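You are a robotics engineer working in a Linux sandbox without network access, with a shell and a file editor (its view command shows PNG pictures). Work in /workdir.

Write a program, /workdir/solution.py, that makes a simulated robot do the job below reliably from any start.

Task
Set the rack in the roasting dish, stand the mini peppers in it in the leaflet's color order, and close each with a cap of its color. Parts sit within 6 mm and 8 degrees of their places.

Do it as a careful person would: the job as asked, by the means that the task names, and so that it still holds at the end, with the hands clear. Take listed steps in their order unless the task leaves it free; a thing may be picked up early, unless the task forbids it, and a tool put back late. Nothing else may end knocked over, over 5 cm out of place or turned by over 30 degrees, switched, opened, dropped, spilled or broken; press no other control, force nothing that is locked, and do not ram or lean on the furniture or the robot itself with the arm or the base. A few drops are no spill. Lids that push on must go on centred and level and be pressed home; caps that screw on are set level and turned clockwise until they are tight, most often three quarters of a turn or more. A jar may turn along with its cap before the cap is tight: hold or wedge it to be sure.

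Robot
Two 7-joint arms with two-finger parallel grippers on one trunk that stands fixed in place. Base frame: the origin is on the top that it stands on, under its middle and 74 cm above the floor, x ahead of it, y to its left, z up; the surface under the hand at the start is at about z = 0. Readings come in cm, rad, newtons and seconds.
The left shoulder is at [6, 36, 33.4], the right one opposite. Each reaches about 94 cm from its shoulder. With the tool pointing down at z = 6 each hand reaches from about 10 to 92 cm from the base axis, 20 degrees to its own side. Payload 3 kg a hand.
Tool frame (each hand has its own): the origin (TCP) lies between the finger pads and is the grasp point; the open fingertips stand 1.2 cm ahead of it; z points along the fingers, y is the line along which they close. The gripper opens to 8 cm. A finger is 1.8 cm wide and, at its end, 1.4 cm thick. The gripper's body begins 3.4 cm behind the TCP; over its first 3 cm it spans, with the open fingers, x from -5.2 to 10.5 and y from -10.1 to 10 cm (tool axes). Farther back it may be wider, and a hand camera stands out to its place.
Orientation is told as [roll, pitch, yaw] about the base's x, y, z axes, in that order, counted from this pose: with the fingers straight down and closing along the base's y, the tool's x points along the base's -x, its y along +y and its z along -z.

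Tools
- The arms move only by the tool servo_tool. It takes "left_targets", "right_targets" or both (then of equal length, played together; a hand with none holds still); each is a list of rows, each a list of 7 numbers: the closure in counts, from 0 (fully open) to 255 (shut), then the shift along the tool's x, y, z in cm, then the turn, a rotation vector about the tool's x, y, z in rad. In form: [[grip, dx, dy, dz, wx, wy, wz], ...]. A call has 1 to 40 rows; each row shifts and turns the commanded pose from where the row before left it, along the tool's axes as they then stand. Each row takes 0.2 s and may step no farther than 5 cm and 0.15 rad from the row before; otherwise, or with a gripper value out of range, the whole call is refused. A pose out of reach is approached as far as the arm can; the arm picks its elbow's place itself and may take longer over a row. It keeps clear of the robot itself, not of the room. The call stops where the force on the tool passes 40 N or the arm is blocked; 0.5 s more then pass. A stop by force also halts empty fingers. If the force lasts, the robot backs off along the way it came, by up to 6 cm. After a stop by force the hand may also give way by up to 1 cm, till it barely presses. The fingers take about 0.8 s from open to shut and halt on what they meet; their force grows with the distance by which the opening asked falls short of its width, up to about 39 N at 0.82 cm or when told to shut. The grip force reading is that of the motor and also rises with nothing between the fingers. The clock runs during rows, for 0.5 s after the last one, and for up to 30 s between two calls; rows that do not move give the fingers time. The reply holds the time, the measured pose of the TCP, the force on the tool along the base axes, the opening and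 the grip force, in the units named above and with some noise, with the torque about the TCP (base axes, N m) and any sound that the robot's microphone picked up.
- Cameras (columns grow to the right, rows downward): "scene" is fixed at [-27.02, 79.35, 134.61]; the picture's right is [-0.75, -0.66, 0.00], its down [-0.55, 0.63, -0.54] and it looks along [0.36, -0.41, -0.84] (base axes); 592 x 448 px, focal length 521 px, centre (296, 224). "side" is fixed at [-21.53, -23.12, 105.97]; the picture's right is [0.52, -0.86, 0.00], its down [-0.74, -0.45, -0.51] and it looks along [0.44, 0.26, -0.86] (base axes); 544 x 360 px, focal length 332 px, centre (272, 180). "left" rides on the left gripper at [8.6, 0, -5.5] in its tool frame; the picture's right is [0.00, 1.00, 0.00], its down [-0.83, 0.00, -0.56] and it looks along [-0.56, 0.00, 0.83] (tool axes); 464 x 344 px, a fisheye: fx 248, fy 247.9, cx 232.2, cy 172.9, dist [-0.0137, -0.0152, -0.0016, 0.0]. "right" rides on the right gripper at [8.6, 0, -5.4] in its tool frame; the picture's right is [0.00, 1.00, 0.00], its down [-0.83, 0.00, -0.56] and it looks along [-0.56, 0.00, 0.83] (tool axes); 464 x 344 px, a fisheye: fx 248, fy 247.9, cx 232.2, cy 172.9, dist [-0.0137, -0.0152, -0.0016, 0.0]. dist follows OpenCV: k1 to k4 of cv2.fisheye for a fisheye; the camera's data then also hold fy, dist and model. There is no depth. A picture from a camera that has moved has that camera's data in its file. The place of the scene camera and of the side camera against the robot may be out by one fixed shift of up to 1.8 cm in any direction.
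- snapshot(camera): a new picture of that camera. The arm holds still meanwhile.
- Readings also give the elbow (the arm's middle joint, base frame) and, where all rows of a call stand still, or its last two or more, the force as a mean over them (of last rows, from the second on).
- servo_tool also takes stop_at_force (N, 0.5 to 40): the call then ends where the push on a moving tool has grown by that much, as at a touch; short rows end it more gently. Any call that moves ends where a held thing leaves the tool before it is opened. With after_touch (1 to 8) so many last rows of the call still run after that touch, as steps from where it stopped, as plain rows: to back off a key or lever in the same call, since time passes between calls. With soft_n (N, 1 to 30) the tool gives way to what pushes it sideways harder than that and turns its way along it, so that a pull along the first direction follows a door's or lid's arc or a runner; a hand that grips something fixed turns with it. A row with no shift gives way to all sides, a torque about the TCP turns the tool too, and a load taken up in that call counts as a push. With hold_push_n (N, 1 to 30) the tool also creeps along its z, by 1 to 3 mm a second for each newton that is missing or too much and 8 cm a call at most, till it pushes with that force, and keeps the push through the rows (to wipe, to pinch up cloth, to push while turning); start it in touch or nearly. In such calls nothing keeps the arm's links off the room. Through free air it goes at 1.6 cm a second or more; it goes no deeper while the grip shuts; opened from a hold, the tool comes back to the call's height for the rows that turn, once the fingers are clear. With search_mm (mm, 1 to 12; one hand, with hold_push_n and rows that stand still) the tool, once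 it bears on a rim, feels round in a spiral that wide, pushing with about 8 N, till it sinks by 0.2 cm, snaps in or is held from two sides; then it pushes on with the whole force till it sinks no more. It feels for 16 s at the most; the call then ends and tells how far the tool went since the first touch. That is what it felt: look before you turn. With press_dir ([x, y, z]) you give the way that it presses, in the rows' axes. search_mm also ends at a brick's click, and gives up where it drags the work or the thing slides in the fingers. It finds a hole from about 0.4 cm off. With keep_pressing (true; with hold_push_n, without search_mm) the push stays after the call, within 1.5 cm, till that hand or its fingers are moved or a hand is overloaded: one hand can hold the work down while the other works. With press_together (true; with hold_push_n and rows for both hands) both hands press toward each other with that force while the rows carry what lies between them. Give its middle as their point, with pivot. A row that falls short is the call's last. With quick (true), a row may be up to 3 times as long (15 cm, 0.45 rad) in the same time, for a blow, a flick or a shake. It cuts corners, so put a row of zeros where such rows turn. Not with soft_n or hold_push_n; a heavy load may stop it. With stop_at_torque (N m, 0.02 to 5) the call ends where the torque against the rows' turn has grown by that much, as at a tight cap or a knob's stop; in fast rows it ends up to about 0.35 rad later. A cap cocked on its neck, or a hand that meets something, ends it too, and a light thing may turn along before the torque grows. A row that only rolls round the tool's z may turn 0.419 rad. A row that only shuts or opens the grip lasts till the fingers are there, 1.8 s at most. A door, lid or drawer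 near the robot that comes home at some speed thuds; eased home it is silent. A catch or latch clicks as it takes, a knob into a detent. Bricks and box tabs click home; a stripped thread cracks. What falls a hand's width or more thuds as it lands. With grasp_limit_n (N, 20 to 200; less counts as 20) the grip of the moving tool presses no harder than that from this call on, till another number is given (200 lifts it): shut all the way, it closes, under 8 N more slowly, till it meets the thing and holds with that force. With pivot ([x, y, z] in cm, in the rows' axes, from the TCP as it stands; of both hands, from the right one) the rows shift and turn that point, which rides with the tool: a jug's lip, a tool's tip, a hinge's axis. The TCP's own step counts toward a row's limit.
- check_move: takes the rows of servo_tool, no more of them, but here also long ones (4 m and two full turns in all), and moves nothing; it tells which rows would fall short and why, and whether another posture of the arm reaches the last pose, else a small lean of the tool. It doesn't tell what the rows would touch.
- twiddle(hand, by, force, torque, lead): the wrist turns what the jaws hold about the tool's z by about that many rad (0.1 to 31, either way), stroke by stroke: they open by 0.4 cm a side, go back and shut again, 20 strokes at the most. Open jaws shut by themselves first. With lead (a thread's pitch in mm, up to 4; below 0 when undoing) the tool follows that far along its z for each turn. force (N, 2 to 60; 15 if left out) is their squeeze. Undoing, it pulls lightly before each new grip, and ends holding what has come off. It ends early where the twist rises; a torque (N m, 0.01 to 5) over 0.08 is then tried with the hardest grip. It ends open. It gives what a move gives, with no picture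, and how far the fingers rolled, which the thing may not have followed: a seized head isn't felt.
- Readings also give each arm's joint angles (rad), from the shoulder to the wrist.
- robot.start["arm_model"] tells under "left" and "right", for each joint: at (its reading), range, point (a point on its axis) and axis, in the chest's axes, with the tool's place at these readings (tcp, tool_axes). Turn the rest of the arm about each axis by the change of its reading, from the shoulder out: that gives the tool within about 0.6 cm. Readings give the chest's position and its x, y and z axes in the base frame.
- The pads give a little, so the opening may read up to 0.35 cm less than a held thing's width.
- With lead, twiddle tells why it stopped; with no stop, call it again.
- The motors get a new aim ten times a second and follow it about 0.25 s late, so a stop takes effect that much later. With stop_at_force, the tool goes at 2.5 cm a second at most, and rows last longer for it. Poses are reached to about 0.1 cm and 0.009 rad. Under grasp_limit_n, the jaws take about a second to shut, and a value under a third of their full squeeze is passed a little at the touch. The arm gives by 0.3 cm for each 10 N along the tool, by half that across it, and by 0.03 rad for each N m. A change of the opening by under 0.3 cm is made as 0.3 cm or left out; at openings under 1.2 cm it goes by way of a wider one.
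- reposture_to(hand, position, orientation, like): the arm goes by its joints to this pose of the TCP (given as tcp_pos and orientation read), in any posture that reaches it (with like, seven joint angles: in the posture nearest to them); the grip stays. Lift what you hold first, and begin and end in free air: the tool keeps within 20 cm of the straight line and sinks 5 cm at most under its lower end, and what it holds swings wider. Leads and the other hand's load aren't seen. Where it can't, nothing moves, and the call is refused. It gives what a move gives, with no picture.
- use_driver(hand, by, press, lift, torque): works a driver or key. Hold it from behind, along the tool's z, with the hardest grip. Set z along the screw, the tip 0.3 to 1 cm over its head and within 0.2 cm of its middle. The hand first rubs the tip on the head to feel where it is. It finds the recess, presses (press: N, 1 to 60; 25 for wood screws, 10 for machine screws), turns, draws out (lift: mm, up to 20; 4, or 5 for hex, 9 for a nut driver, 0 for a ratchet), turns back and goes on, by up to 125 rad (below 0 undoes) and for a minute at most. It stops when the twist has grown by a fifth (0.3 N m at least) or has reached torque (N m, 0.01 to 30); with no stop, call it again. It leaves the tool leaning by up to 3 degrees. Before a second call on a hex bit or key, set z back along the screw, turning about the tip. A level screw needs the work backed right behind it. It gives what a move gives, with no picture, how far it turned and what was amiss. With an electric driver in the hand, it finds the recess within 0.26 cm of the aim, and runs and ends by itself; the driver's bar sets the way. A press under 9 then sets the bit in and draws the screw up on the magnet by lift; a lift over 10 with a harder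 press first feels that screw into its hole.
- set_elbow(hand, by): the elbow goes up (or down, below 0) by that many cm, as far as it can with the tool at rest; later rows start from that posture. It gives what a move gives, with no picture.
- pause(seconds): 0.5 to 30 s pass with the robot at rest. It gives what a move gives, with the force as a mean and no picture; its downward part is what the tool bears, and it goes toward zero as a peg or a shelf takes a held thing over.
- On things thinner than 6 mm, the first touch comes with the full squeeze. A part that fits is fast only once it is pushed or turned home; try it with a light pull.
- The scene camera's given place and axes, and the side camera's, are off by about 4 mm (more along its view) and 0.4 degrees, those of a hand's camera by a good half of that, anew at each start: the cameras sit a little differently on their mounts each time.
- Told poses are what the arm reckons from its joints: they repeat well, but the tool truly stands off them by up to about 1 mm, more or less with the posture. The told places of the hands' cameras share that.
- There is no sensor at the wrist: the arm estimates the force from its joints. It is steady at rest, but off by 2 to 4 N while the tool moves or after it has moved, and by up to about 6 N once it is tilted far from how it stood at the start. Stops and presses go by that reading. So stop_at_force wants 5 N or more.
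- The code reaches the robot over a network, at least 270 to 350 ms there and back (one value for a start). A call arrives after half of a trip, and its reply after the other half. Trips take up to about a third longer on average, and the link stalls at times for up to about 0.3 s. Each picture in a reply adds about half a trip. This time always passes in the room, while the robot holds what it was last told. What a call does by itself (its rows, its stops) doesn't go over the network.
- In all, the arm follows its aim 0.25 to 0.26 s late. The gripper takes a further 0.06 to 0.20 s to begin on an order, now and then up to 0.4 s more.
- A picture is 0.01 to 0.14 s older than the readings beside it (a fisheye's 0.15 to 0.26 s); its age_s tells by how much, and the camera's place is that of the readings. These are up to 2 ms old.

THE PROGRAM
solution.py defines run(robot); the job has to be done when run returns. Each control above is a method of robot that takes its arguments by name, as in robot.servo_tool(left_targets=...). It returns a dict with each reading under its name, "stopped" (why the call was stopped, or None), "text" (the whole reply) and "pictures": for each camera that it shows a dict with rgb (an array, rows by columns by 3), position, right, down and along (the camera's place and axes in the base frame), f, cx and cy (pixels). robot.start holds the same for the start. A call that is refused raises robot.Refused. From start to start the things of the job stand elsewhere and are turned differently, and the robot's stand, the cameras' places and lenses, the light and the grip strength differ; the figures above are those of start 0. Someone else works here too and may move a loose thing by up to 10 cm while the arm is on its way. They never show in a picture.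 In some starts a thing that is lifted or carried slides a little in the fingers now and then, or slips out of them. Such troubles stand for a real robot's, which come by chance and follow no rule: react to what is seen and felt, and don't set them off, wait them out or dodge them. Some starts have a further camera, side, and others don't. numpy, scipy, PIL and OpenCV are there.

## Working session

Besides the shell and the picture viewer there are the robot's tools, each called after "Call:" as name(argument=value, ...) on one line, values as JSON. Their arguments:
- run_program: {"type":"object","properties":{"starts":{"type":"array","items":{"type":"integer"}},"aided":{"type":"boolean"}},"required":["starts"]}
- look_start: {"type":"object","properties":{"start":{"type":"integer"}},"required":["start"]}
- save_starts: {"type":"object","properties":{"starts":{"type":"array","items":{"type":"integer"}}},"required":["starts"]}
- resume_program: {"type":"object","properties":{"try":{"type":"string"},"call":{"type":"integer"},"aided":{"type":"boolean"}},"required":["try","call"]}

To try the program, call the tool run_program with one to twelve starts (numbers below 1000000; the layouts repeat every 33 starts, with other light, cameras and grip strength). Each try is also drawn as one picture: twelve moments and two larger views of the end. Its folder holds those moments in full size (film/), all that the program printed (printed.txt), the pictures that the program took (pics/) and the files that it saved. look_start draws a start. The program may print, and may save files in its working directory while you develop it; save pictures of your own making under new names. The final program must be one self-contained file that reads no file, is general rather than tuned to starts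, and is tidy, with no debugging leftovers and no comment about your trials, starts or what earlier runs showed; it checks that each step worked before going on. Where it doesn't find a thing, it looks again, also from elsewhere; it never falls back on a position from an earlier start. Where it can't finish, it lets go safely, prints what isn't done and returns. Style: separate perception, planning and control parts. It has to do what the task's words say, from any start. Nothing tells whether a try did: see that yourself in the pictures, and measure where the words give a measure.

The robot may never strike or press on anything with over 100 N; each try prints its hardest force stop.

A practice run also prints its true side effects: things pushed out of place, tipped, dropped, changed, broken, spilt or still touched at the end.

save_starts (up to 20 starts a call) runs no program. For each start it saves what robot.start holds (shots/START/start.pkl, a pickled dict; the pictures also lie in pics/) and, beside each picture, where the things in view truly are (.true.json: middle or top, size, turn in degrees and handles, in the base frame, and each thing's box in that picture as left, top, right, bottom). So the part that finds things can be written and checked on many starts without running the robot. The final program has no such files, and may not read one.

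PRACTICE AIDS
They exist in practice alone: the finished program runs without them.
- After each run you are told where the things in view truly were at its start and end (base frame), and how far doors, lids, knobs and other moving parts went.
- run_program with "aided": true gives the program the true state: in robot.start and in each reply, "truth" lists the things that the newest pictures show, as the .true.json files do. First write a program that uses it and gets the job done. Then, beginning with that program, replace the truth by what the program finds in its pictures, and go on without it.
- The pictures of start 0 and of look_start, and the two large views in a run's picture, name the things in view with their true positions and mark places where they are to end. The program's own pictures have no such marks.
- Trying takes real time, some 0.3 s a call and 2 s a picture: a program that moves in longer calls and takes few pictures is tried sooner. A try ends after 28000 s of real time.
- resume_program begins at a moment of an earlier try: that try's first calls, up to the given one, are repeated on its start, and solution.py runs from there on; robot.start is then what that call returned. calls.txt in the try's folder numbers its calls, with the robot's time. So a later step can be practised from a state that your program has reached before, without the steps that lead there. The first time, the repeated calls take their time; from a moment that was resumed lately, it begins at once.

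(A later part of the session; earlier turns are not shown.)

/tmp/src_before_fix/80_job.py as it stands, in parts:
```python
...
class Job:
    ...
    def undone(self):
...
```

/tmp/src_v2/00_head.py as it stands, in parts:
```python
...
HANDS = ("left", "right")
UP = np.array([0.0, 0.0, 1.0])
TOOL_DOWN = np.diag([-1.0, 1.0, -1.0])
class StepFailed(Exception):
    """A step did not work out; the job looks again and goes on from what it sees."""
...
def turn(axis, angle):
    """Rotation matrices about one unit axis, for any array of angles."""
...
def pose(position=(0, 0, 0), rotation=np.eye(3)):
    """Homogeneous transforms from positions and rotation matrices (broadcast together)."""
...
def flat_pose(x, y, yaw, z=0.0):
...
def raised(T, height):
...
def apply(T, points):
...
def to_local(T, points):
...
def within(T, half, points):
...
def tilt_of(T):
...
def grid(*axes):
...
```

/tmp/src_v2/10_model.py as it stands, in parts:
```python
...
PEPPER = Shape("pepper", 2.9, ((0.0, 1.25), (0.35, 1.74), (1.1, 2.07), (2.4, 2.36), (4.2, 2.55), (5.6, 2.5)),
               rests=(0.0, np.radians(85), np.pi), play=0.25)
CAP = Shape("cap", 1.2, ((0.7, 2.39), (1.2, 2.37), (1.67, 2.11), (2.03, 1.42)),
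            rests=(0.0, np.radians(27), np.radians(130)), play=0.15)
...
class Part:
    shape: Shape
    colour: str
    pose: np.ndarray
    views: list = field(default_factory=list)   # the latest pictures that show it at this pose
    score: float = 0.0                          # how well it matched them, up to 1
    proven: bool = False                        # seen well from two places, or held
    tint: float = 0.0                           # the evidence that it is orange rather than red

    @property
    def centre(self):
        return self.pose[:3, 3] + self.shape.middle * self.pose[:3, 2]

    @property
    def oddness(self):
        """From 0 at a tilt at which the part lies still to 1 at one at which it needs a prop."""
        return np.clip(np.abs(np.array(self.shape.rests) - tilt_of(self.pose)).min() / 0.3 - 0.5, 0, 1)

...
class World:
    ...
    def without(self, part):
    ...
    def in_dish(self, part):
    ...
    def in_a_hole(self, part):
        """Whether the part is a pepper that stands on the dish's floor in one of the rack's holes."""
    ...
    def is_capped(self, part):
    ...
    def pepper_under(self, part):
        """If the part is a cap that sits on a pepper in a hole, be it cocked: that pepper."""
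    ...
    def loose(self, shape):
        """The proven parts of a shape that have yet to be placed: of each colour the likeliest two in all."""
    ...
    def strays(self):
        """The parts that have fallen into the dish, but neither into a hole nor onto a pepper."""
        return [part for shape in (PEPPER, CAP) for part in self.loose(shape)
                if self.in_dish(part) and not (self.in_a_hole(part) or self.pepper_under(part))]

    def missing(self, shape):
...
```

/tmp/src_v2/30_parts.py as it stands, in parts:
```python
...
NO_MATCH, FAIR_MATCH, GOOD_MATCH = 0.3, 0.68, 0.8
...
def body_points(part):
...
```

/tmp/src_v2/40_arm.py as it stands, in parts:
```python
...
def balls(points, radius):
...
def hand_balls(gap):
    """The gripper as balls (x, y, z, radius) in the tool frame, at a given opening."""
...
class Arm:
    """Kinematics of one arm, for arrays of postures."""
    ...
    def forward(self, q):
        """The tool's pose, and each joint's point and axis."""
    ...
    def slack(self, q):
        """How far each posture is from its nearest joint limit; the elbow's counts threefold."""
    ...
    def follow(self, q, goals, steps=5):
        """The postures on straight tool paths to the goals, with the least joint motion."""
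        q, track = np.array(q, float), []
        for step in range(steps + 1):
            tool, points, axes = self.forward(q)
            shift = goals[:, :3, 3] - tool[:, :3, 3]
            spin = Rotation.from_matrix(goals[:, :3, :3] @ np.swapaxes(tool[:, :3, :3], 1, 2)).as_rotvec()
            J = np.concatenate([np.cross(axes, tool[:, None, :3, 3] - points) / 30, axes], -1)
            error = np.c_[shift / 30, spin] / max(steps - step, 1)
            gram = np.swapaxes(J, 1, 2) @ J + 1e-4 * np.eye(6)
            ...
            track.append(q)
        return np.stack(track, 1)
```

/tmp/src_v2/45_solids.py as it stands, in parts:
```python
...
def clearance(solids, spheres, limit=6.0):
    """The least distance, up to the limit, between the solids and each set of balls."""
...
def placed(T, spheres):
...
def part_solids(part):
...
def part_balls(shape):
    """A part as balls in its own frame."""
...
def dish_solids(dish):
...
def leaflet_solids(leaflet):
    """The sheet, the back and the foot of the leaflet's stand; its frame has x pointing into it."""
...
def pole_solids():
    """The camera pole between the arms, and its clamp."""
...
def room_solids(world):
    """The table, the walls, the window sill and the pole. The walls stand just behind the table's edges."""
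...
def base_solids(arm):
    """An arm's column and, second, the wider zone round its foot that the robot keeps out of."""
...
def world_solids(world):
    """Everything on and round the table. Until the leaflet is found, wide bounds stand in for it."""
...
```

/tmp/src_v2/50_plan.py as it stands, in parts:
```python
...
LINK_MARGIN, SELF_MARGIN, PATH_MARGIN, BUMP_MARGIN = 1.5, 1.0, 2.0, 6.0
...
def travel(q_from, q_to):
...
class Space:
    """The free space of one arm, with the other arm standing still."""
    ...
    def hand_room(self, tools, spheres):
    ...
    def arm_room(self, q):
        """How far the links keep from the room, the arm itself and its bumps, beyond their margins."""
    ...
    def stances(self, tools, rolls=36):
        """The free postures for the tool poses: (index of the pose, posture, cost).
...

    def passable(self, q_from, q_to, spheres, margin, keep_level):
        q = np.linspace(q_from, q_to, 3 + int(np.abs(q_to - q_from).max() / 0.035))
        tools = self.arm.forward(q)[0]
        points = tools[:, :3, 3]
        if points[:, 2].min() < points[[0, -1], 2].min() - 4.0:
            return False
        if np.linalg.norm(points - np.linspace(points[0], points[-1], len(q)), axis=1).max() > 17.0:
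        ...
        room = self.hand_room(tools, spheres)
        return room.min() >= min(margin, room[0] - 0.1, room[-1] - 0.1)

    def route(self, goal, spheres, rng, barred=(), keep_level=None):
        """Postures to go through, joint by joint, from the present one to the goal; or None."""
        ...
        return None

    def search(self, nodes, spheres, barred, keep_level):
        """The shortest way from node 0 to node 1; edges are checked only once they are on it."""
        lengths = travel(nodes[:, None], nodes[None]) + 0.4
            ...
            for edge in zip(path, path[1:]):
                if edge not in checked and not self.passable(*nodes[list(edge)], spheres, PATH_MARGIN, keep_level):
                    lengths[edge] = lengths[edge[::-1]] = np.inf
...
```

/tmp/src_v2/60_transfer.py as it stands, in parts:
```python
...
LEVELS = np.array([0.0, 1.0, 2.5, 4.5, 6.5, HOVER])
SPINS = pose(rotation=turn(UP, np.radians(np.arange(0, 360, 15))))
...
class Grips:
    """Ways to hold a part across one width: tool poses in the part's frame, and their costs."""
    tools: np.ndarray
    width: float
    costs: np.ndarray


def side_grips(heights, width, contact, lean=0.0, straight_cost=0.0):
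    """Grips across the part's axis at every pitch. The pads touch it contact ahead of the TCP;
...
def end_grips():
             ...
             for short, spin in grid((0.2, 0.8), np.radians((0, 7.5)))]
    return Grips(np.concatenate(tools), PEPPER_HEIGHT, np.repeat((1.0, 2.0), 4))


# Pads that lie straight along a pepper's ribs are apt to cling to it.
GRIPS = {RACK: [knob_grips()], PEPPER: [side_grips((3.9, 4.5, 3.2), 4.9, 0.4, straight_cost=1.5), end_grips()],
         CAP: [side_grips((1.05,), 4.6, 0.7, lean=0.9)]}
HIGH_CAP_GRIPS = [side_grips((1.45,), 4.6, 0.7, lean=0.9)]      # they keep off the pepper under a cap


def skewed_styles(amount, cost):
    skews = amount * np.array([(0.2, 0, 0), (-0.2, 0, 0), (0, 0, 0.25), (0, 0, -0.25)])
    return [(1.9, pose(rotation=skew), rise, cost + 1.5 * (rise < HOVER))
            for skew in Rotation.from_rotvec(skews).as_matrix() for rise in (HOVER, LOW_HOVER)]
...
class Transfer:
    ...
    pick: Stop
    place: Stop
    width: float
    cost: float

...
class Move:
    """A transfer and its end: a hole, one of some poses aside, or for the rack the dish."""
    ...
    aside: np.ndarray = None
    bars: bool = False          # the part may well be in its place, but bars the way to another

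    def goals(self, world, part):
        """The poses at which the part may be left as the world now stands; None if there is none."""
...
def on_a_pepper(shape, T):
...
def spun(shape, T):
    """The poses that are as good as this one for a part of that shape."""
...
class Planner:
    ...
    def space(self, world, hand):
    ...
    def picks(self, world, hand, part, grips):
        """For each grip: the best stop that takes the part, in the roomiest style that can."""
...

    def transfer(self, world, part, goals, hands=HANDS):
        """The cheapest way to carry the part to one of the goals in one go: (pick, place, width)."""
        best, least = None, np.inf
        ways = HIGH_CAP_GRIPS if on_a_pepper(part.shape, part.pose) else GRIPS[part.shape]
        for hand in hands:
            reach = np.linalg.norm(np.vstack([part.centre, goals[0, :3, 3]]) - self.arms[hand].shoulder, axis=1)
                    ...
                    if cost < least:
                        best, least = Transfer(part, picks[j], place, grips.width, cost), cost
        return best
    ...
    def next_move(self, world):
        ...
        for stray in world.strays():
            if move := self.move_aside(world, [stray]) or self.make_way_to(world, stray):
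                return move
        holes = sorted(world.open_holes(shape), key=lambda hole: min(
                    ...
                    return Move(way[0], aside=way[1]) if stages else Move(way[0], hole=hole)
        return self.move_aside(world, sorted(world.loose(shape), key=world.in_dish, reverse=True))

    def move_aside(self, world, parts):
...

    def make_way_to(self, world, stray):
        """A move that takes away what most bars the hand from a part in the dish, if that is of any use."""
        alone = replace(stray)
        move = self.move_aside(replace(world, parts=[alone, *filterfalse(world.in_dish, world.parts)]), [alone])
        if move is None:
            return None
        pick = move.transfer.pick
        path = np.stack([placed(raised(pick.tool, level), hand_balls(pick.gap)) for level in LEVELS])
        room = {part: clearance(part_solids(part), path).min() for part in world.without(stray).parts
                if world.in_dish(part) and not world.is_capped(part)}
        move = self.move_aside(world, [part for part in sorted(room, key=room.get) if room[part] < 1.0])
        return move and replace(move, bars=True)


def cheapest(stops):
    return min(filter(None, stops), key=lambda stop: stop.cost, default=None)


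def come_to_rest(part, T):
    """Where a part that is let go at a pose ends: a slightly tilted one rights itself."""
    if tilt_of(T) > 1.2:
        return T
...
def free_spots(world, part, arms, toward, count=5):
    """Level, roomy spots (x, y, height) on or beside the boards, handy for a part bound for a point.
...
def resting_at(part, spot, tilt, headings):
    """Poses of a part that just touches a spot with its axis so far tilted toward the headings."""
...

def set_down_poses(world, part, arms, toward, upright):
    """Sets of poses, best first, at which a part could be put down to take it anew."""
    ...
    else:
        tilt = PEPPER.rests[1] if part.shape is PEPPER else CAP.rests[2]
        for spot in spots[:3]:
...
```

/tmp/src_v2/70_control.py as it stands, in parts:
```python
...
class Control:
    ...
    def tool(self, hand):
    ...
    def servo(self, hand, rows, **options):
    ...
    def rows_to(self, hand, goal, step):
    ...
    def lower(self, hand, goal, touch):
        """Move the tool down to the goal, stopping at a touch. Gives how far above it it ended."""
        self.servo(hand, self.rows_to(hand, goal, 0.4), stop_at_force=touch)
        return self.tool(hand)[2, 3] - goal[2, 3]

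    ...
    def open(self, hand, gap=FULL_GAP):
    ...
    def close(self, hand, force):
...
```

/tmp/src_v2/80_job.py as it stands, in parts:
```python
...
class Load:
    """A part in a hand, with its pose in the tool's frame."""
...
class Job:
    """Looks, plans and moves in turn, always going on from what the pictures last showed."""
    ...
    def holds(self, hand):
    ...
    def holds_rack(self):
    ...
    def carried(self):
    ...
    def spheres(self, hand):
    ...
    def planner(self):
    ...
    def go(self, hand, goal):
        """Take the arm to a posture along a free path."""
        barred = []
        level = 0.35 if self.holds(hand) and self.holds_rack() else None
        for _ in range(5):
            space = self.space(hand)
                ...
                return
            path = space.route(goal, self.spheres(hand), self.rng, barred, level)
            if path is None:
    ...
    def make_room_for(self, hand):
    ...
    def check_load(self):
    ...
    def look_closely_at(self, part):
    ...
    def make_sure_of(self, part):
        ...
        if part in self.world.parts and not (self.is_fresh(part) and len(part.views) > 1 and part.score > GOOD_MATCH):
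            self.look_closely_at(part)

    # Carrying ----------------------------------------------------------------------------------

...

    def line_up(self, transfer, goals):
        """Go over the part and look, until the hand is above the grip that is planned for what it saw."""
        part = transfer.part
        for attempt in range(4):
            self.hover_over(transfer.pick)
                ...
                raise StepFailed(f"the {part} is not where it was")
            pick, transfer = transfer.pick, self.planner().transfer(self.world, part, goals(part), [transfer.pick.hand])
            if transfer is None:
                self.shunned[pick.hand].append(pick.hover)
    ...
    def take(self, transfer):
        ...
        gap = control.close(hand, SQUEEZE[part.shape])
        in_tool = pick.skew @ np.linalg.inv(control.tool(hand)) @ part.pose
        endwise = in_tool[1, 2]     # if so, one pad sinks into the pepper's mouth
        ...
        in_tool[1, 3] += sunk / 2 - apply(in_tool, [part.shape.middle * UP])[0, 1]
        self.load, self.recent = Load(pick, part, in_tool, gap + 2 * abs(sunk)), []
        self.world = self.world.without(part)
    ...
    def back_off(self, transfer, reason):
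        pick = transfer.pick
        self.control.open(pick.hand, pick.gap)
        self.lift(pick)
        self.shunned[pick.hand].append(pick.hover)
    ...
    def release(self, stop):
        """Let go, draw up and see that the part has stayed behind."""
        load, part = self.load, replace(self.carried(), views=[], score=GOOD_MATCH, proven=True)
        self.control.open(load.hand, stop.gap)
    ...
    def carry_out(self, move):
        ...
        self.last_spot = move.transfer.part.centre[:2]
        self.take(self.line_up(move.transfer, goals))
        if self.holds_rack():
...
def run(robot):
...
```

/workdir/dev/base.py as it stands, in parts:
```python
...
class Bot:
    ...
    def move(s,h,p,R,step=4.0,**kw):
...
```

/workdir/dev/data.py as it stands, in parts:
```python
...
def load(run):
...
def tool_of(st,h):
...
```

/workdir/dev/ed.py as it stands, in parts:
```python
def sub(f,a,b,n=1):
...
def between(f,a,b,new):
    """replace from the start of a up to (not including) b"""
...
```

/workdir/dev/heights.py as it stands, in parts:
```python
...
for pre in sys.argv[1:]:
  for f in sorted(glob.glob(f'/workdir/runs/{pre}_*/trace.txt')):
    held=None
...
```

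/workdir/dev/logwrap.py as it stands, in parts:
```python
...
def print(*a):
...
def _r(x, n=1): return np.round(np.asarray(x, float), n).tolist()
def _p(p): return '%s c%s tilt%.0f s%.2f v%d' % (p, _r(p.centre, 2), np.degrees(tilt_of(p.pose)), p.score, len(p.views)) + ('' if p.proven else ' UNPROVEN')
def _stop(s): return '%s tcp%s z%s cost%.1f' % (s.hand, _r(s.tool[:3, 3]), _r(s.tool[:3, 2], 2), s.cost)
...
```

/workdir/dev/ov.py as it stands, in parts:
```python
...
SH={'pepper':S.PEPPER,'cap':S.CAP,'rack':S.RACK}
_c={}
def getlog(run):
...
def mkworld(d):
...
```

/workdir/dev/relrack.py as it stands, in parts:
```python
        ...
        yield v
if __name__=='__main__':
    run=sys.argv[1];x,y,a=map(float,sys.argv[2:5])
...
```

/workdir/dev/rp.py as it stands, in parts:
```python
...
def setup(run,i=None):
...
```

```bash
cd /workdir; cat > dev/x.py <<'E'
from ed import *
T='src/60_transfer.py';J='src/80_job.py'
sub(T,'''    width: float
    costs: np.ndarray

''','''    width: float
    costs: np.ndarray
    misfit: tuple = (-0.7, 0.3)     # the bounds within which the shut fingers may miss that width

''')
sub(T,'''np.repeat((1.0, 2.0), 4))
''','''np.repeat((1.0, 2.0), 4), misfit=(-1.4, 0.3))


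def rough_grips(shape, slant):
    """Grips that close at a slant to the part's axis, deep and shallow. It may well turn in them."""
    frame = pose(rotation=turn((1, 0, 0), np.pi / 2 - slant))
    points = to_local(frame, body_points(Part(shape, "", pose())))
    low, high = points[:, 1].min(), points[:, 1].max()
    middle = to_local(frame, shape.middle * UP) * (1, 0, 1) + (0, (low + high) / 2, 0)
    pitch, short = grid(np.radians(np.arange(-180, 180, 15)), (0.0, 0.7)).T
    tools = frame @ pose(middle, turn((0, 1, 0), pitch)) @ pose(np.outer(short, -UP))
    return Grips(tools, high - low, 2.0 * short, misfit=(1.0 - (high - low), 0.8))
''')
sub(T,'''# they keep off the pepper under a cap
''','''# they keep off the pepper under a cap
ROUGH_GRIPS = {shape: [rough_grips(shape, slant) for slant in np.radians((30, 50, 70))] for shape in (PEPPER, CAP)}
''')
sub(T,'''    place: Stop
    width: float
''','''    place: Stop
    grips: Grips
''')
sub(T,'''    bars: bool = False          # the part may well be in its place, but bars the way to another
''','''    bars: bool = False          # the part may well be in its place, but bars the way to another
    rough: bool = False         # no proper grip fits the part where it lies
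''')
sub(T,'''    def transfer(self, world, part, goals, hands=HANDS):
        """The cheapest way to carry the part to one of the goals in one go: (pick, place, width)."""
        best, least = None, np.inf
        ways = HIGH_CAP_GRIPS if on_a_pepper(part.shape, part.pose) else GRIPS[part.shape]
''','''    def transfer(self, world, part, goals, hands=HANDS, rough=False):
        """The cheapest way to carry the part to one of the goals in one go, or None."""
        best, least = None, np.inf
        ways = (ROUGH_GRIPS if rough else GRIPS)[part.shape]
        if on_a_pepper(part.shape, part.pose) and not rough:
            ways = HIGH_CAP_GRIPS
''')
sub(T,"Transfer(part, picks[j], place, grips.width, cost)","Transfer(part, picks[j], place, grips, cost)")
sub(T,'''        return self.move_aside(world, sorted(world.loose(shape), key=world.in_dish, reverse=True))
''','''        stuck = sorted(world.loose(shape), key=world.in_dish, reverse=True)
        return self.move_aside(world, stuck) or self.dislodge(world, stuck)
''')
sub(T,'''    def make_way_to(self''','''    def dislodge(self, world, parts):
        """A move that takes a part by a rough grip, and leaves it the same way up just above a free spot."""
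        for part in parts:
            spots = free_spots(world, part, self.arms, part.centre) + 0.8 * UP
            for goals in tilted_poses(part, spots, tilt_of(part.pose)):
                if transfer := self.transfer(world, part, goals, rough=True):
                    return Move(transfer, aside=goals, rough=True)
        return None

    def make_way_to(self''')
sub(T,'''def set_down_poses(''','''def tilted_poses(part, spots, tilt):
    for spot in spots[:3]:
        for heading in SPINS[::4]:
            yield spun(part.shape, resting_at(part, spot, tilt, heading))


def set_down_poses(''')
between(T,'''        tilt = PEPPER.rests[1] if part.shape''',None,'''        yield from tilted_poses(part, spots, PEPPER.rests[1] if part.shape is PEPPER else CAP.rests[2])


''')
sub(J,'''    def line_up(self, transfer, goals):
        """Go over the part and look, until the hand is above the grip that is planned for what it saw."""
        part = transfer.part
''','''    def line_up(self, move, goals):
        """Go over the part and look, until the hand is above the grip that is planned for what it saw."""
        transfer, part = move.transfer, move.transfer.part
''')
sub(J,'''            pick, transfer = transfer.pick, self.planner().transfer(self.world, part, goals(part), [transfer.pick.hand])
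''','''            pick = transfer.pick
            transfer = self.planner().transfer(self.world, part, goals(part), [pick.hand], move.rough)
''')
sub(J,"self.line_up(move.transfer, goals)","self.line_up(move, goals)")
between(J,'''        in_tool = pick.skew @''','''        self.load, self.recent = Load(''','''        misfit, (least, most) = gap - transfer.grips.width, transfer.grips.misfit
        if not least < misfit < most:
            self.back_off(transfer, f"the fingers closed to {gap:.1f} cm on the {part}")
        in_tool = pick.skew @ np.linalg.inv(control.tool(hand)) @ part.pose
        sunk = -misfit * in_tool[1, 2] * (part.shape is PEPPER)     # of one pad, into the pepper's mouth
        in_tool[1, 3] += sunk / 2 - apply(in_tool, [part.shape.middle * UP])[0, 1]
''')
sub('src/70_control.py','''        """Move the tool down to the goal, stopping at a touch. Gives how far above it it ended."""
        self.servo(hand, self.rows_to(hand, goal, 0.4), stop_at_force=touch)
''','''        """Ease the tool down to the goal, stopping at a touch. Gives how far above it it ended."""
        *rows, (closure, *last) = self.rows_to(hand, goal, 0.4)
        self.servo(hand, rows + [[closure, *np.divide(last, 3)]] * 3, stop_at_force=touch)
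''')
E
cd dev; python3 x.py; cd ..; tail -c 300 /tmp/src_v2/60_transfer.py | cat -A | tail -5; python3 dev/build.py; cat > dev/stuck.py <<'E'
"""parts dropped against obstacles: how many have a proper / a rough grip"""
from rp import *
from multiprocessing import Pool
import os,pickle
def cases(W,P,rng,shape,n):
    sol={'leaflet':S.leaflet_solids(W.leaflet),'dish':S.dish_solids(W.dish),'base':[s for a in P.arms.values() for s in S.base_solids(a)[::2]],
         'wall':S.room_solids(W)[1:3]}
    alls=[s for v in sol.values() for s in v]+S.pole_solids();out=[]
    for kind in ('leaflet','leaflet','dish','dish','dish','base','wall')[:n]:
        while True:
            xy=rng.uniform((8,-50),(W.corner[0],75));tilt=rng.choice(shape.rests[1:3] if shape is S.CAP else (shape.rests[1],))
            p=S.Part(shape,'red',S.pose(),[],0.9,True)
            if S.within(W.dish,S.DISH_HALF,np.r_[xy,0]) or any(S.within(b,np.add(h,2.5),np.r_[xy,0]) for h,b in W.boards): continue
            if kind=='leaflet' and S.to_local(W.leaflet,np.r_[xy,0])[0]>0: continue
            if kind=='wall' and (S.to_local(W.leaflet,np.r_[xy,0])[0]>0 and abs(S.to_local(W.leaflet,np.r_[xy,0])[1])<30 or xy[0]<25): continue
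            p.pose=S.resting_at(p,np.r_[xy,0],tilt,S.flat_pose(0,0,rng.uniform(0,7)));b=S.balls(S.body_points(p)[::3],0)
            if -0.2<S.clearance(sol[kind],b)<0.5 and S.clearance(alls,b)>-0.2: out.append((kind,p));break
    return out
def one(run):
    W,P=setup(run);rng=np.random.default_rng(int(run[-3:]));res=[]
    for shape in (S.CAP,S.CAP,S.PEPPER):
        for kind,p in cases(W,P,rng,shape,7):
            w=S.replace(W,parts=[q for q in W.parts if shape is S.CAP or q.shape is S.PEPPER]+[p]);P.known_picks={}
            t=time.process_time();m=P.move_aside(w,[p]);t1=time.process_time();r=None if m else P.dislodge(w,[p])
            res.append((run,shape.name,kind,bool(m),bool(r),t1-t,time.process_time()-t1,p.pose))
    return res
if __name__=='__main__':
    runs=[r for r in sorted(os.listdir('/workdir/runs')) if r.startswith('042')][:int(sys.argv[1])]
    with Pool(2) as p: R=[x for r in p.map(one,runs,1) for x in r]
    pickle.dump(R,open('/tmp/stuck.pkl','wb'))
    for s in ('cap','pepper'):
        for k in ('leaflet','dish','base','wall'):
            X=[x for x in R if x[1:3]==(s,k)];print(s,k,len(X),'proper',sum(x[3] for x in X),'rough',sum(x[4] for x in X),'cpu max %.0f %.0f'%(max(x[5] for x in X),max(x[6] for x in X)))
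E
cd dev; export OMP_NUM_THREADS=1; time python3 stuck.py 6; python3 -c "
from rp import *
for s in S.ROUGH_GRIPS:
    print(s.name,[(round(g.width,2),g.tools[0,:3,3],g.tools[0,:3,1]) for g in S.ROUGH_GRIPS[s]])"
```

```text
        for spot in spots[:3]:$
            for heading in SPINS[::4]:$
                yield spun(part.shape, resting_at(part, spot, tilt, heading))$
$
$
cap leaflet 24 proper 11 rough 2 cpu max 2 3
cap dish 36 proper 18 rough 5 cpu max 2 4
cap base 12 proper 3 rough 0 cpu max 1 1
cap wall 12 proper 6 rough 5 cpu max 0 1
pepper leaflet 12 proper 11 rough 0 cpu max 2 2
pepper dish 18 proper 8 rough 4 cpu max 2 2
pepper base 6 proper 3 rough 1 cpu max 1 1
pepper wall 6 proper 6 rough 0 cpu max 1 0
pepper [(np.float64(6.78), array([0.  , 0.12, 3.1 ]), array([0.  , 0.5 , 0.87])), (np.float64(6.71), array([0.  , 0.27, 3.12]), array([0.  , 0.77, 0.64])), (np.float64(5.95), array([0.  , 0.34, 3.02]), array([0.  , 0.94, 0.34]))]
cap [(np.float64(4.45), array([0.  , 0.26, 1.64]), array([0.  , 0.5 , 0.87])), (np.float64(4.55), array([0.  , 0.06, 1.25]), array([0.  , 0.77, 0.64])), (np.float64(4.77), array([ 0.  , -0.09,  1.17]), array([0.  , 0.94, 0.34]))]
real	1m50.441s
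user	3m27.017s
sys	0m2.087s
```

```bash
cd /workdir/dev; cat > q.py <<'E'
from rp import *
import pickle
R=pickle.load(open('/tmp/stuck.pkl','rb'))
for run,s,kind,m,r,_,_,T in R:
    if m or r or run[-1] not in '234': continue
    W,P=setup(run);shape=SH[s];p=S.Part(shape,'red',T,[],0.9,True)
    w=S.replace(W,parts=[q for q in W.parts if shape is S.CAP or q.shape is S.PEPPER]+[p])
    hand='left' if p.centre[1]>0 else 'right';sp=P.space(w,hand);o=[]
    for g in S.ROUGH_GRIPS[shape]+S.GRIPS[shape][:1]:
        tools=(S.spun(shape,T)[:,None]@g.tools).reshape(-1,4,4);tools=tools[(tools[:,2,2]<-0.3)&(abs(tools[:,2,1])<0.35)]
        b=S.hand_balls(min(8,g.width+1.4))
        own=S.clearance(S.part_solids(p),S.placed(tools,b))>0.1;tab=S.placed(tools,b)[...,2].__sub__(b[:,3]).min(1)>0.1
        l0=sp.hand_room(tools,b)>0.1
        al=np.all([sp.hand_room(S.raised(tools,l),b)>0.1 for l in S.LEVELS],0)
        o.append('%d/own%d/tab%d/%d/%d/pick%d'%(len(tools),own.sum(),(own&tab).sum(),l0.sum(),al.sum(),sum(bool(x) for h in S.HANDS for x in P.picks(w,h,p,g))))
    print(run[-3:],s,kind,p.centre.round(0),'tilt%.0f'%np.degrees(S.tilt_of(T)),' '.join(o))
E
OMP_NUM_THREADS=1 python3 q.py
```

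```text
322 cap leaflet [42.  9.  2.] tilt27 0/own0/tab0/0/0/pick0 134/own134/tab1/0/0/pick0 250/own250/tab70/0/0/pick0 200/own200/tab65/0/0/pick0
322 cap dish [41.  4.  2.] tilt130 138/own138/tab52/0/0/pick0 218/own218/tab130/0/0/pick0 160/own160/tab79/0/0/pick0 90/own90/tab57/0/0/pick0
322 cap dish [20. -0.  2.] tilt27 0/own0/tab0/0/0/pick0 134/own134/tab1/0/0/pick0 250/own250/tab70/0/0/pick0 200/own200/tab65/0/0/pick0
322 cap dish [38. 29.  2.] tilt27 0/own0/tab0/0/0/pick0 134/own134/tab1/0/0/pick0 250/own250/tab70/0/0/pick0 200/own200/tab65/0/0/pick0
322 cap base [  9. -48.   2.] tilt27 0/own0/tab0/0/0/pick0 134/own134/tab1/0/0/pick0 250/own250/tab70/0/0/pick0 200/own200/tab65/0/0/pick0
322 cap leaflet [43. 24.  2.] tilt27 0/own0/tab0/0/0/pick0 134/own134/tab1/0/0/pick0 250/own250/tab70/0/0/pick0 200/own200/tab65/0/0/pick0
322 cap dish [42.  5.  2.] tilt130 138/own138/tab52/0/0/pick0 218/own218/tab130/0/0/pick0 160/own160/tab79/0/0/pick0 90/own90/tab57/0/0/pick0
322 cap base [ 14. -31.   2.] tilt27 0/own0/tab0/0/0/pick0 134/own134/tab1/0/0/pick0 250/own250/tab70/0/0/pick0 200/own200/tab65/0/0/pick0
322 pepper leaflet [41. 11.  2.] tilt85 224/own190/tab101/0/0/pick0 156/own122/tab60/0/0/pick0 116/own82/tab48/0/0/pick0 252/own204/tab159/0/0/pick0
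323 cap leaflet [40. 15.  2.] tilt27 0/own0/tab0/0/0/pick0 134/own134/tab1/0/0/pick0 250/own250/tab70/0/0/pick0 200/own200/tab65/0/0/pick0
323 cap leaflet [37. 32.  2.] tilt130 138/own138/tab52/0/0/pick0 218/own218/tab130/0/0/pick0 160/own160/tab79/0/0/pick0 90/own90/tab57/0/0/pick0
323 cap base [15. 35.  2.] tilt27 0/own0/tab0/0/0/pick0 134/own134/tab1/0/0/pick0 250/own250/tab70/0/0/pick0 200/own200/tab65/0/0/pick0
323 cap leaflet [40. 19.  2.] tilt130 138/own138/tab52/0/0/pick0 218/own218/tab130/0/0/pick0 160/own160/tab79/0/0/pick0 90/own90/tab57/0/0/pick0
323 cap leaflet [37. 28.  2.] tilt27 0/own0/tab0/0/0/pick0 134/own134/tab1/0/0/pick0 250/own250/tab70/0/0/pick0 200/own200/tab65/0/0/pick0
323 cap dish [15. 27.  2.] tilt27 0/own0/tab0/0/0/pick0 134/own134/tab1/0/0/pick0 250/own250/tab70/0/0/pick0 200/own200/tab65/0/0/pick0
323 cap base [ 13. -45.   2.] tilt130 138/own138/tab52/0/0/pick0 218/own218/tab130/0/0/pick0 160/own160/tab79/0/0/pick0 90/own90/tab57/0/0/pick0
323 pepper dish [38. 22.  2.] tilt85 224/own190/tab101/0/0/pick0 156/own122/tab60/0/0/pick0 116/own82/tab48/0/0/pick0 252/own204/tab159/0/0/pick0
323 pepper dish [17. 26.  2.] tilt85 224/own190/tab101/0/0/pick0 156/own122/tab60/0/0/pick0 116/own82/tab48/0/0/pick0 252/own204/tab159/0/0/pick0
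323 pepper base [ 15. -42.   2.] tilt85 224/own190/tab101/0/0/pick0 156/own122/tab60/0/0/pick0 116/own82/tab48/0/0/pick0 252/own204/tab159/0/0/pick0
324 cap dish [20. 22.  2.] tilt27 0/own0/tab0/0/0/pick0 134/own134/tab1/0/0/pick0 250/own250/tab70/0/0/pick0 200/own200/tab65/0/0/pick0
324 cap base [14. 39.  2.] tilt130 138/own138/tab52/0/0/pick0 218/own218/tab130/0/0/pick0 160/own160/tab79/0/0/pick0 90/own90/tab57/0/0/pick0
324 cap base [ 14. -33.   2.] tilt27 0/own0/tab0/0/0/pick0 134/own134/tab1/0/0/pick0 250/own250/tab70/0/0/pick0 200/own200/tab65/0/0/pick0
324 pepper dish [19. 32.  2.] tilt85 224/own190/tab101/0/0/pick0 156/own122/tab60/0/0/pick0 116/own82/tab48/0/0/pick0 252/own204/tab159/0/0/pick0
324 pepper dish [20. 25.  2.] tilt85 224/own190/tab101/0/0/pick0 156/own122/tab60/0/0/pick0 116/own82/tab48/0/0/pick0 252/own204/tab159/0/0/pick0
324 pepper base [ 16. -32.   2.] tilt85 224/own190/tab101/0/0/pick0 156/own122/tab60/0/0/pick0 116/own82/tab48/0/0/pick0 252/own204/tab159/0/0/pick0
```

```bash
cd /workdir/dev; cat > q.py <<'E'
from rp import *
import pickle
from multiprocessing import Pool
from collections import Counter
R=pickle.load(open('/tmp/stuck.pkl','rb'))
def pinch(centre,slant,width,shorts=(0,)):
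    frame=S.pose(centre,S.turn((1,0,0),np.pi/2-slant))
    pitch,short=S.grid(np.radians(np.arange(-180,180,15)),shorts).T
    return S.Grips(frame@S.pose(rotation=S.turn((0,1,0),pitch))@S.pose(np.outer(short,-S.UP)),width,short)
G={'cap':dict(proper=S.GRIPS[S.CAP],high=S.HIGH_CAP_GRIPS,s30=S.ROUGH_GRIPS[S.CAP][:1],s50=S.ROUGH_GRIPS[S.CAP][1:2],s70=S.ROUGH_GRIPS[S.CAP][2:],
  stem=[pinch((0,0,3.2),np.pi/2,1.2,(0,0.5)),pinch((0,0,3.2),1.25,1.4,(0,0.5))],
  edge=[pinch((0,y,1.05),sl,2.3,(0.5,)) for y in (1.5,-1.5) for sl in (0.35,)]),
 'pepper':dict(proper=S.GRIPS[S.PEPPER],s30=S.ROUGH_GRIPS[S.PEPPER][:1],s50=S.ROUGH_GRIPS[S.PEPPER][1:2],s70=S.ROUGH_GRIPS[S.PEPPER][2:])}
def one(x):
    run,s,kind,m,r,_,_,T=x
    W,P=setup(run);shape=SH[s];p=S.Part(shape,'red',T,[],0.9,True);out=[]
    for parts in ([q for q in W.parts if shape is S.CAP or q.shape is S.PEPPER],[]):
        w=S.replace(W,parts=parts+[p]);P.known_picks={}
        out.append({k for k,gs in G[s].items() if any(any(P.picks(w,h,p,g)) for g in gs for h in S.HANDS)})
    return s,kind,round(np.degrees(S.tilt_of(T))),out,p.centre
with Pool(2) as pool: O=pool.map(one,[x for x in R if not x[3]],2)
for key in sorted({o[:3] for o in O}):
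    X=[o[3] for o in O if o[:3]==key]
    print(key,len(X),'full:',sum(bool(x[0]) for x in X),dict(Counter(k for x in X for k in x[0])),'| empty:',sum(bool(x[1]) for x in X),dict(Counter(k for x in X for k in x[1])))
E
time OMP_NUM_THREADS=1 python3 q.py
```

```text
('cap', 'base', 27) 7 full: 1 {'stem': 1} | empty: 1 {'stem': 1}
('cap', 'base', 130) 2 full: 0 {} | empty: 0 {}
('cap', 'dish', 27) 7 full: 1 {'high': 1, 'stem': 1} | empty: 1 {'high': 1, 'stem': 1}
('cap', 'dish', 130) 11 full: 5 {'s30': 4, 's50': 5, 's70': 4, 'edge': 5, 'high': 1} | empty: 5 {'s30': 4, 's50': 5, 's70': 5, 'edge': 5, 'proper': 2, 'high': 2}
('cap', 'leaflet', 27) 7 full: 6 {'high': 3, 'stem': 6} | empty: 7 {'high': 7, 's30': 1, 'stem': 7, 'proper': 6, 's50': 3, 's70': 6}
('cap', 'leaflet', 130) 6 full: 3 {'edge': 1, 's50': 2, 's70': 1} | empty: 5 {'high': 4, 'edge': 3, 's30': 3, 'proper': 4, 's50': 5, 's70': 5}
('cap', 'wall', 27) 2 full: 1 {'high': 1, 's50': 1} | empty: 1 {'high': 1, 's50': 1}
('cap', 'wall', 130) 4 full: 4 {'s30': 2, 's50': 4, 's70': 3, 'edge': 2} | empty: 4 {'s30': 2, 's50': 4, 's70': 3, 'edge': 2}
('pepper', 'base', 85) 3 full: 1 {'s30': 1} | empty: 1 {'s30': 1}
('pepper', 'dish', 85) 10 full: 4 {'s50': 3, 's30': 3, 's70': 1} | empty: 8 {'s50': 7, 'proper': 4, 's70': 1, 's30': 4}
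('pepper', 'leaflet', 85) 1 full: 0 {} | empty: 1 {'s70': 1}
real	4m1.979s
user	7m42.846s
sys	0m13.448s
```

```bash
cd /workdir; grep -h "slipped" runs/0[234]*/printed.txt | sed 's/.*the \([a-z]*\) \([a-z]*\) slipped.*/\2/' | sort | uniq -c; for p in 039 040 041 042 043 033 032 031 030; do echo -n "$p: "; grep -c slipped runs/${p}_*/printed.txt | sed 's/.*start//; s/.printed.txt//' | grep -v ':0' | tr '\n' ' '; echo; done
```

```text
     55 cap
     68 pepper
      4 rack
039: 303:1 307:3 
040: 315:2 
041: 301:1 
042: 322:1 323:1 324:1 327:1 
043: 336:1 339:1 342:1 
033: 259:2 262:1 
032: 244:1 246:1 
031: 237:1 
030: 229:1 
```

```bash
cd /workdir; cat > dev/x.py <<'E'
from ed import *
T='src/60_transfer.py';J='src/80_job.py';M='src/10_model.py'
between(T,'def rough_grips(','# Pads that lie straight','''def rough_grips(height, slant, width):
    """Grips, deep and shallow, that close at a slant (degrees) to the part's axis. It may well turn in them."""
    frame = pose(height * UP, turn((1, 0, 0), np.radians(90 - slant)))
    pitch, short = grid(np.radians(np.arange(-180, 180, 15)), (0.0, 0.6)).T
    tools = frame @ pose(rotation=turn((0, 1, 0), pitch)) @ pose(np.outer(short, -UP))
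    return Grips(tools, width, 2.0 * short, misfit=(0.4 - width, 0.8))


''')
between(T,'ROUGH_GRIPS = ','\n\ndef skewed_styles','''ROUGH_GRIPS = {PEPPER: [rough_grips(3.2, 30, 6.8), rough_grips(3.3, 50, 6.7), rough_grips(3.4, 70, 6.1)],
               CAP: [rough_grips(1.8, 30, 4.5), rough_grips(1.3, 50, 4.6), rough_grips(1.1, 70, 4.8),
                     rough_grips(3.2, 70, 1.4), rough_grips(3.2, 90, 1.2)]}     # the last two take it by the stem
''')
sub(T,'''        stuck = sorted(world.loose(shape), key=world.in_dish, reverse=True)
        return self.move_aside(world, stuck) or self.dislodge(world, stuck)
''','''        return self.move_aside(world, sorted(world.loose(shape), key=world.in_dish, reverse=True))
''')
sub(T,'''            if move := self.move_aside(world, [stray]) or self.make_way_to(world, stray):
''','''            if move := self.move_aside(world, [stray]) or self.make_way_to(world, stray) or self.dislodge(world, stray):
''')
between(T,'    def dislodge(','\n\ndef cheapest','''    def make_way_to(self, world, stray):
        """A move that takes out of the dish what most bars the hand from a part, if that is of any use."""
        alone, others = replace(stray), world.without(stray).parts
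        move = self.move_aside(replace(world, parts=[alone, *filterfalse(world.in_dish, others)]), [alone])
        if move is None:
            return None
        pick = move.transfer.pick
        path = np.stack([placed(raised(pick.tool, level), hand_balls(pick.gap)) for level in LEVELS])
        room = {part: clearance(part_solids(part), path).min() for part in others
                if world.in_dish(part) and not world.is_capped(part)}
        move = self.move_aside(world, [part for part in sorted(room, key=room.get) if room[part] < 1.0])
        return move and replace(move, bars=True)

    def dislodge(self, world, part):
        """A move that takes a part by a rough grip, and lets it go the same way up just above a free spot."""
        spots = free_spots(world, part, self.arms, part.centre) + 0.8 * UP
        for goals in tilted_poses(part, spots, tilt_of(part.pose)):
            if transfer := self.transfer(world, part, goals, rough=True):
                return Move(transfer, aside=goals, rough=True)
        return None
''')
sub(M,'''    tint: float = 0.0                           # the evidence that it is orange rather than red
''','''    tint: float = 0.0                           # the evidence that it is orange rather than red
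    stuck: bool = False                         # no way to take it from here has been found
''')
sub(M,'''        """The parts that have fallen into the dish, but neither into a hole nor onto a pepper."""
        return [part for shape in (PEPPER, CAP) for part in self.loose(shape)
                if self.in_dish(part) and not (self.in_a_hole(part) or self.pepper_under(part))]
''','''        """The parts that are stuck, or have fallen into the dish but neither into a hole nor onto a pepper."""
        return [part for shape in (PEPPER, CAP) for part in self.loose(shape)
                if part.stuck or self.in_dish(part) and not (self.in_a_hole(part) or self.pepper_under(part))]
''')
sub(J,'''                self.look_closely_at(part)
            raise StepFailed(f"no {shape''','''                self.look_closely_at(part)
                part.stuck = True
            raise StepFailed(f"no {shape''')
sub(J,"views=[], score=GOOD_MATCH, proven=True)","views=[], score=GOOD_MATCH, proven=True, stuck=False)")
E
cd dev; python3 x.py; cd ..; python3 dev/build.py; python3 dev/lint.py | tail; cat > dev/routes.py <<'E'
"""replay loaded carries: heights of the routes"""
from rp import *
from multiprocessing import Pool
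import os,pickle
def carries(run):
    D=getlog(run);out=[];L=D['log'];ks=sorted(D['worlds'])
    arms={h:S.Arm(D['start'],h) for h in S.HANDS}
    for i in ks:
        d=D['worlds'][i];l=d['load']
        if not l or l[0]=='rack' or i==0 or (D['worlds'].get(i-1) or {}).get('load'): continue
        hand=L[i][1];n=int(L[i][0][1:]);n0=int(L[i-1][0][1:])
        likes=[k for k in D['likes'] if n0<k<n]
        if not likes or likes[0]-1 not in D['qs']: continue
        q0={h:np.array(v) for h,v in D['qs'][likes[0]-1].items()};st=L[i][2]['state'];q1=np.array(st[hand+'_joint angles'])
        tool=data.tool_of(st,hand);sph=np.vstack([S.hand_balls(st[hand+'_finger_gap']),S.placed(np.linalg.inv(tool)@l[2],S.part_balls(SH[l[0]]))])
        out.append((run,l[0],hand,q0,q1,sph,d))
    return D['start']['arm_model'],{k:D['start'][k] for k in ('chest position','chest axes')},out
def one(a):
    model,ch,cs=a;arms={h:S.Arm(dict(ch,arm_model=model),h) for h in S.HANDS};res=[]
    for run,s,hand,q0,q1,sph,d in cs:
        W=mkworld(d);sp=S.Space(arms,hand,q0,S.world_solids(W));t=time.process_time()
        path=sp.route(q1,sph,np.random.default_rng(1),**KW);t=time.process_time()-t
        if path is None: res.append((s,np.nan,0,0,t,0));continue
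        nodes=np.vstack([q0[hand],path]);Q=np.vstack([np.linspace(a,b,12) for a,b in zip(nodes,nodes[1:])]);P=arms[hand].forward(Q)[0][:,:3,3]
        loc=S.to_local(W.leaflet,P);over=np.any((loc[:,0]>6)&(abs(loc[:,1])<21))
        res.append((s,P[:,2].max(),len(path),S.travel(nodes[1:],nodes[:-1]).sum(),t,over))
    return res
KW=eval(sys.argv[1]) if len(sys.argv)>1 else {}
if __name__=='__main__':
    if not os.path.exists('/tmp/carries.pkl'):
        import ov;A=[]
        for r in sorted(os.listdir('/workdir/runs')):
            if r[:3] in('042','033','032') and os.path.exists(f'/workdir/runs/{r}/log.pkl'): A.append(carries(r));ov._c.clear()
        pickle.dump(A,open('/tmp/carries.pkl','wb'))
    A=pickle.load(open('/tmp/carries.pkl','rb'))
    with Pool(2) as p: R=[x for r in p.map(one,A,1) for x in r]
    for s in('pepper','cap'):
        X=np.array([x[1:] for x in R if x[0]==s],float);ok=np.isfinite(X[:,0]);Y=X[ok]
        print(s,len(X),'none',(~ok).sum(),'top pct50/75/90/99',np.percentile(Y[:,0],[50,75,90,99]).round(0),'>25: %.2f'%(Y[:,0]>25).mean(),'legs %.2f travel %.2f cpu %.2f max %.1f over leaflet %.3f'%(Y[:,1].mean(),Y[:,2].mean(),X[:,3].mean(),X[:,3].max(),Y[:,4].mean()))
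E
cd dev; time OMP_NUM_THREADS=1 python3 routes.py
```

```text
undefined set()
unused []
long [] lines 2657
pepper 308 none 1 top pct50/75/90/99 [15. 15. 18. 28.] >25: 0.04 legs 1.26 travel 1.47 cpu 0.04 max 0.5 over leaflet 0.003
cap 269 none 0 top pct50/75/90/99 [17. 21. 26. 41.] >25: 0.14 legs 1.83 travel 1.69 cpu 0.16 max 1.0 over leaflet 0.030
real	0m29.729s
user	0m56.775s
sys	0m0.765s
```

```bash
cd /workdir; cat > dev/x.py <<'E'
from ed import *
P='src/50_plan.py';J='src/80_job.py'
sub(P,'''    def passable(self, q_from, q_to, spheres, margin, keep_level):
''','''    def passable(self, q_from, q_to, spheres, keep_level, ceiling):
''')
sub(P,'''        if points[:, 2].min() < points[[0, -1], 2].min() - 4.0:
''','''        if points[:, 2].min() < points[[0, -1], 2].min() - 4.0 or points[:, 2].max() > ceiling:
''')
sub(P,"min(margin, room[0] - 0.1","min(PATH_MARGIN, room[0] - 0.1")
between(P,'    def route(','        """The shortest way','''    def route(self, goal, spheres, rng, barred=(), keep_level=None, headrooms=(np.inf,)):
        """Postures to go through, joint by joint, from the present one to the goal; or None.

        The tool rises above its higher end by no more than the first of the headrooms that will do.
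        """
        ends = np.array([self.q, goal])
        tools = self.arm.forward(ends)[0]
        lifted = [self.arm.follow(ends, raised(tools, height))[:, -1] for height in (6, 14, 24)]
        anchors = np.concatenate([ends] + lifted)
        for ceiling, spread in grid(tools[:, 2, 3].max() + headrooms, (0.15, 0.35, 0.7)):
            share = rng.random((160, 1))
            extra = (share * anchors[0::2][rng.integers(4, size=160)]
                     + (1 - share) * anchors[1::2][rng.integers(4, size=160)] + rng.normal(0, spread, (160, 7)))
            extra = self.arm.lowered(np.concatenate(lifted + [extra]), ceiling - 2.0)
            free = (self.arm.slack(extra) > 0.1) & (self.arm_room(extra) > 0.5)
            free &= self.hand_room(self.arm.forward(extra)[0], spheres) > PATH_MARGIN + 0.5
            passable = partial(self.passable, spheres=spheres, keep_level=keep_level, ceiling=ceiling)
            path = self.search(np.concatenate([ends, extra[free][:70]]), passable, barred)
            if path is not None:
                return path
        return None

    @staticmethod
    def search(nodes, passable, barred):
''')
sub(P,"not self.passable(*nodes[list(edge)], spheres, PATH_MARGIN, keep_level):","not passable(*nodes[list(edge)]):")
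sub('src/40_arm.py','''        return np.stack(track, 1)
''','''        return np.stack(track, 1)

    def lowered(self, q, height):
        """The postures, with each tool that is above the height brought straight down to it."""
        tools = self.forward(q)[0]
        return self.follow(q, raised(tools, np.minimum(height - tools[:, 2, 3], 0)))[:, -1]
''')
E
cd dev; python3 x.py; cd ..; python3 dev/build.py; cd dev; export OMP_NUM_THREADS=1; python3 routes.py; for h in "(5,np.inf)" "(7,np.inf)" "(6,14,np.inf)" ; do echo $h; python3 routes.py "dict(headrooms=$h)"; done
```

```text
pepper 308 none 1 top pct50/75/90/99 [15. 15. 18. 28.] >25: 0.04 legs 1.26 travel 1.47 cpu 0.05 max 0.5 over leaflet 0.003
cap 269 none 0 top pct50/75/90/99 [17. 21. 26. 41.] >25: 0.14 legs 1.83 travel 1.69 cpu 0.17 max 1.0 over leaflet 0.030
(5,np.inf)
pepper 308 none 0 top pct50/75/90/99 [15. 16. 17. 18.] >25: 0.00 legs 1.28 travel 1.47 cpu 0.05 max 0.8 over leaflet 0.000
cap 269 none 0 top pct50/75/90/99 [17. 19. 19. 29.] >25: 0.01 legs 1.81 travel 1.68 cpu 0.21 max 2.0 over leaflet 0.000
(7,np.inf)
pepper 308 none 0 top pct50/75/90/99 [15. 16. 19. 19.] >25: 0.00 legs 1.28 travel 1.47 cpu 0.05 max 0.9 over leaflet 0.000
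cap 269 none 0 top pct50/75/90/99 [17. 21. 21. 23.] >25: 0.01 legs 1.81 travel 1.68 cpu 0.21 max 2.4 over leaflet 0.000
(6,14,np.inf)
pepper 308 none 0 top pct50/75/90/99 [15. 16. 18. 19.] >25: 0.00 legs 1.28 travel 1.47 cpu 0.05 max 0.8 over leaflet 0.000
cap 269 none 0 top pct50/75/90/99 [17. 20. 20. 28.] >25: 0.01 legs 1.81 travel 1.68 cpu 0.21 max 2.7 over leaflet 0.000
```

```bash
cd /workdir; cat > dev/x.py <<'E'
from ed import *
J='src/80_job.py'
sub(J,'''        """Take the arm to a posture along a free path."""
        barred = []
        level = 0.35 if self.holds(hand) and self.holds_rack() else None
''','''        """Take the arm to a posture along a free path. A load is carried low, and the rack level."""
        barred = []
        level = 0.35 if self.holds(hand) and self.holds_rack() else None
        headrooms = (6.0, 14.0, np.inf) if self.holds(hand) else (np.inf,)
''')
sub(J,"self.rng, barred, level)","self.rng, barred, level, headrooms)")
sub('src/50_plan.py',"barred=(), keep_level=None, headrooms=(np.inf,)):","barred, keep_level, headrooms):")
E
cd dev; python3 x.py; cd ..; cat > dev/nasty.py <<'E'
_put0 = Job.put
_drops = {}
def _put(self, goals):
    if not _drops:
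        rng = np.random.default_rng(int(abs(self.control.robot.start['right_tcp_pos'][0] * 1000 + self.world.dish[1, 3] * 977)))
        _drops.update(rng=rng, pepper=int(rng.integers(9, 12)), cap=int(rng.integers(2, 5)), cap2=1)
    name = self.load.part.shape.name; n = len(self.world.undone())
    key = next((k for k in (name, name + '2') if _drops.get(k) == n), None)
    if key:
        del _drops[key]; hand, rng = self.load.hand, _drops['rng']
        self.make_room_for(hand)
        for _ in range(40):
            spot = apply(self.world.leaflet, [(rng.uniform(0.5, 2.5), rng.uniform(-19, 19), rng.uniform(12, 15))])[0]
            tools = pose(spot, SPINS[:, :3, :3] @ turn((0, 1, 0), rng.uniform(-0.4, 0.4)) @ TOOL_DOWN)
            space = self.space(hand); tools = tools[space.hand_room(tools, self.spheres(hand)) > 1.5]
            if len(tools):
                _, q, c = space.stances(tools)
                if len(q):
                    self.go(hand, q[np.argmin(c + travel(q, space.q))])
                    print("DROP", self.carried(), np.round(self.carried().centre, 1))
                    self.control.open(hand); self.control.close(hand, 20); self.check_load()
    return _put0(self, goals)
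Job.put = _put
E
python3 dev/build.py nasty logwrap; python3 dev/lint.py
```

```text
undefined set()
unused []
long [] lines 2667
```

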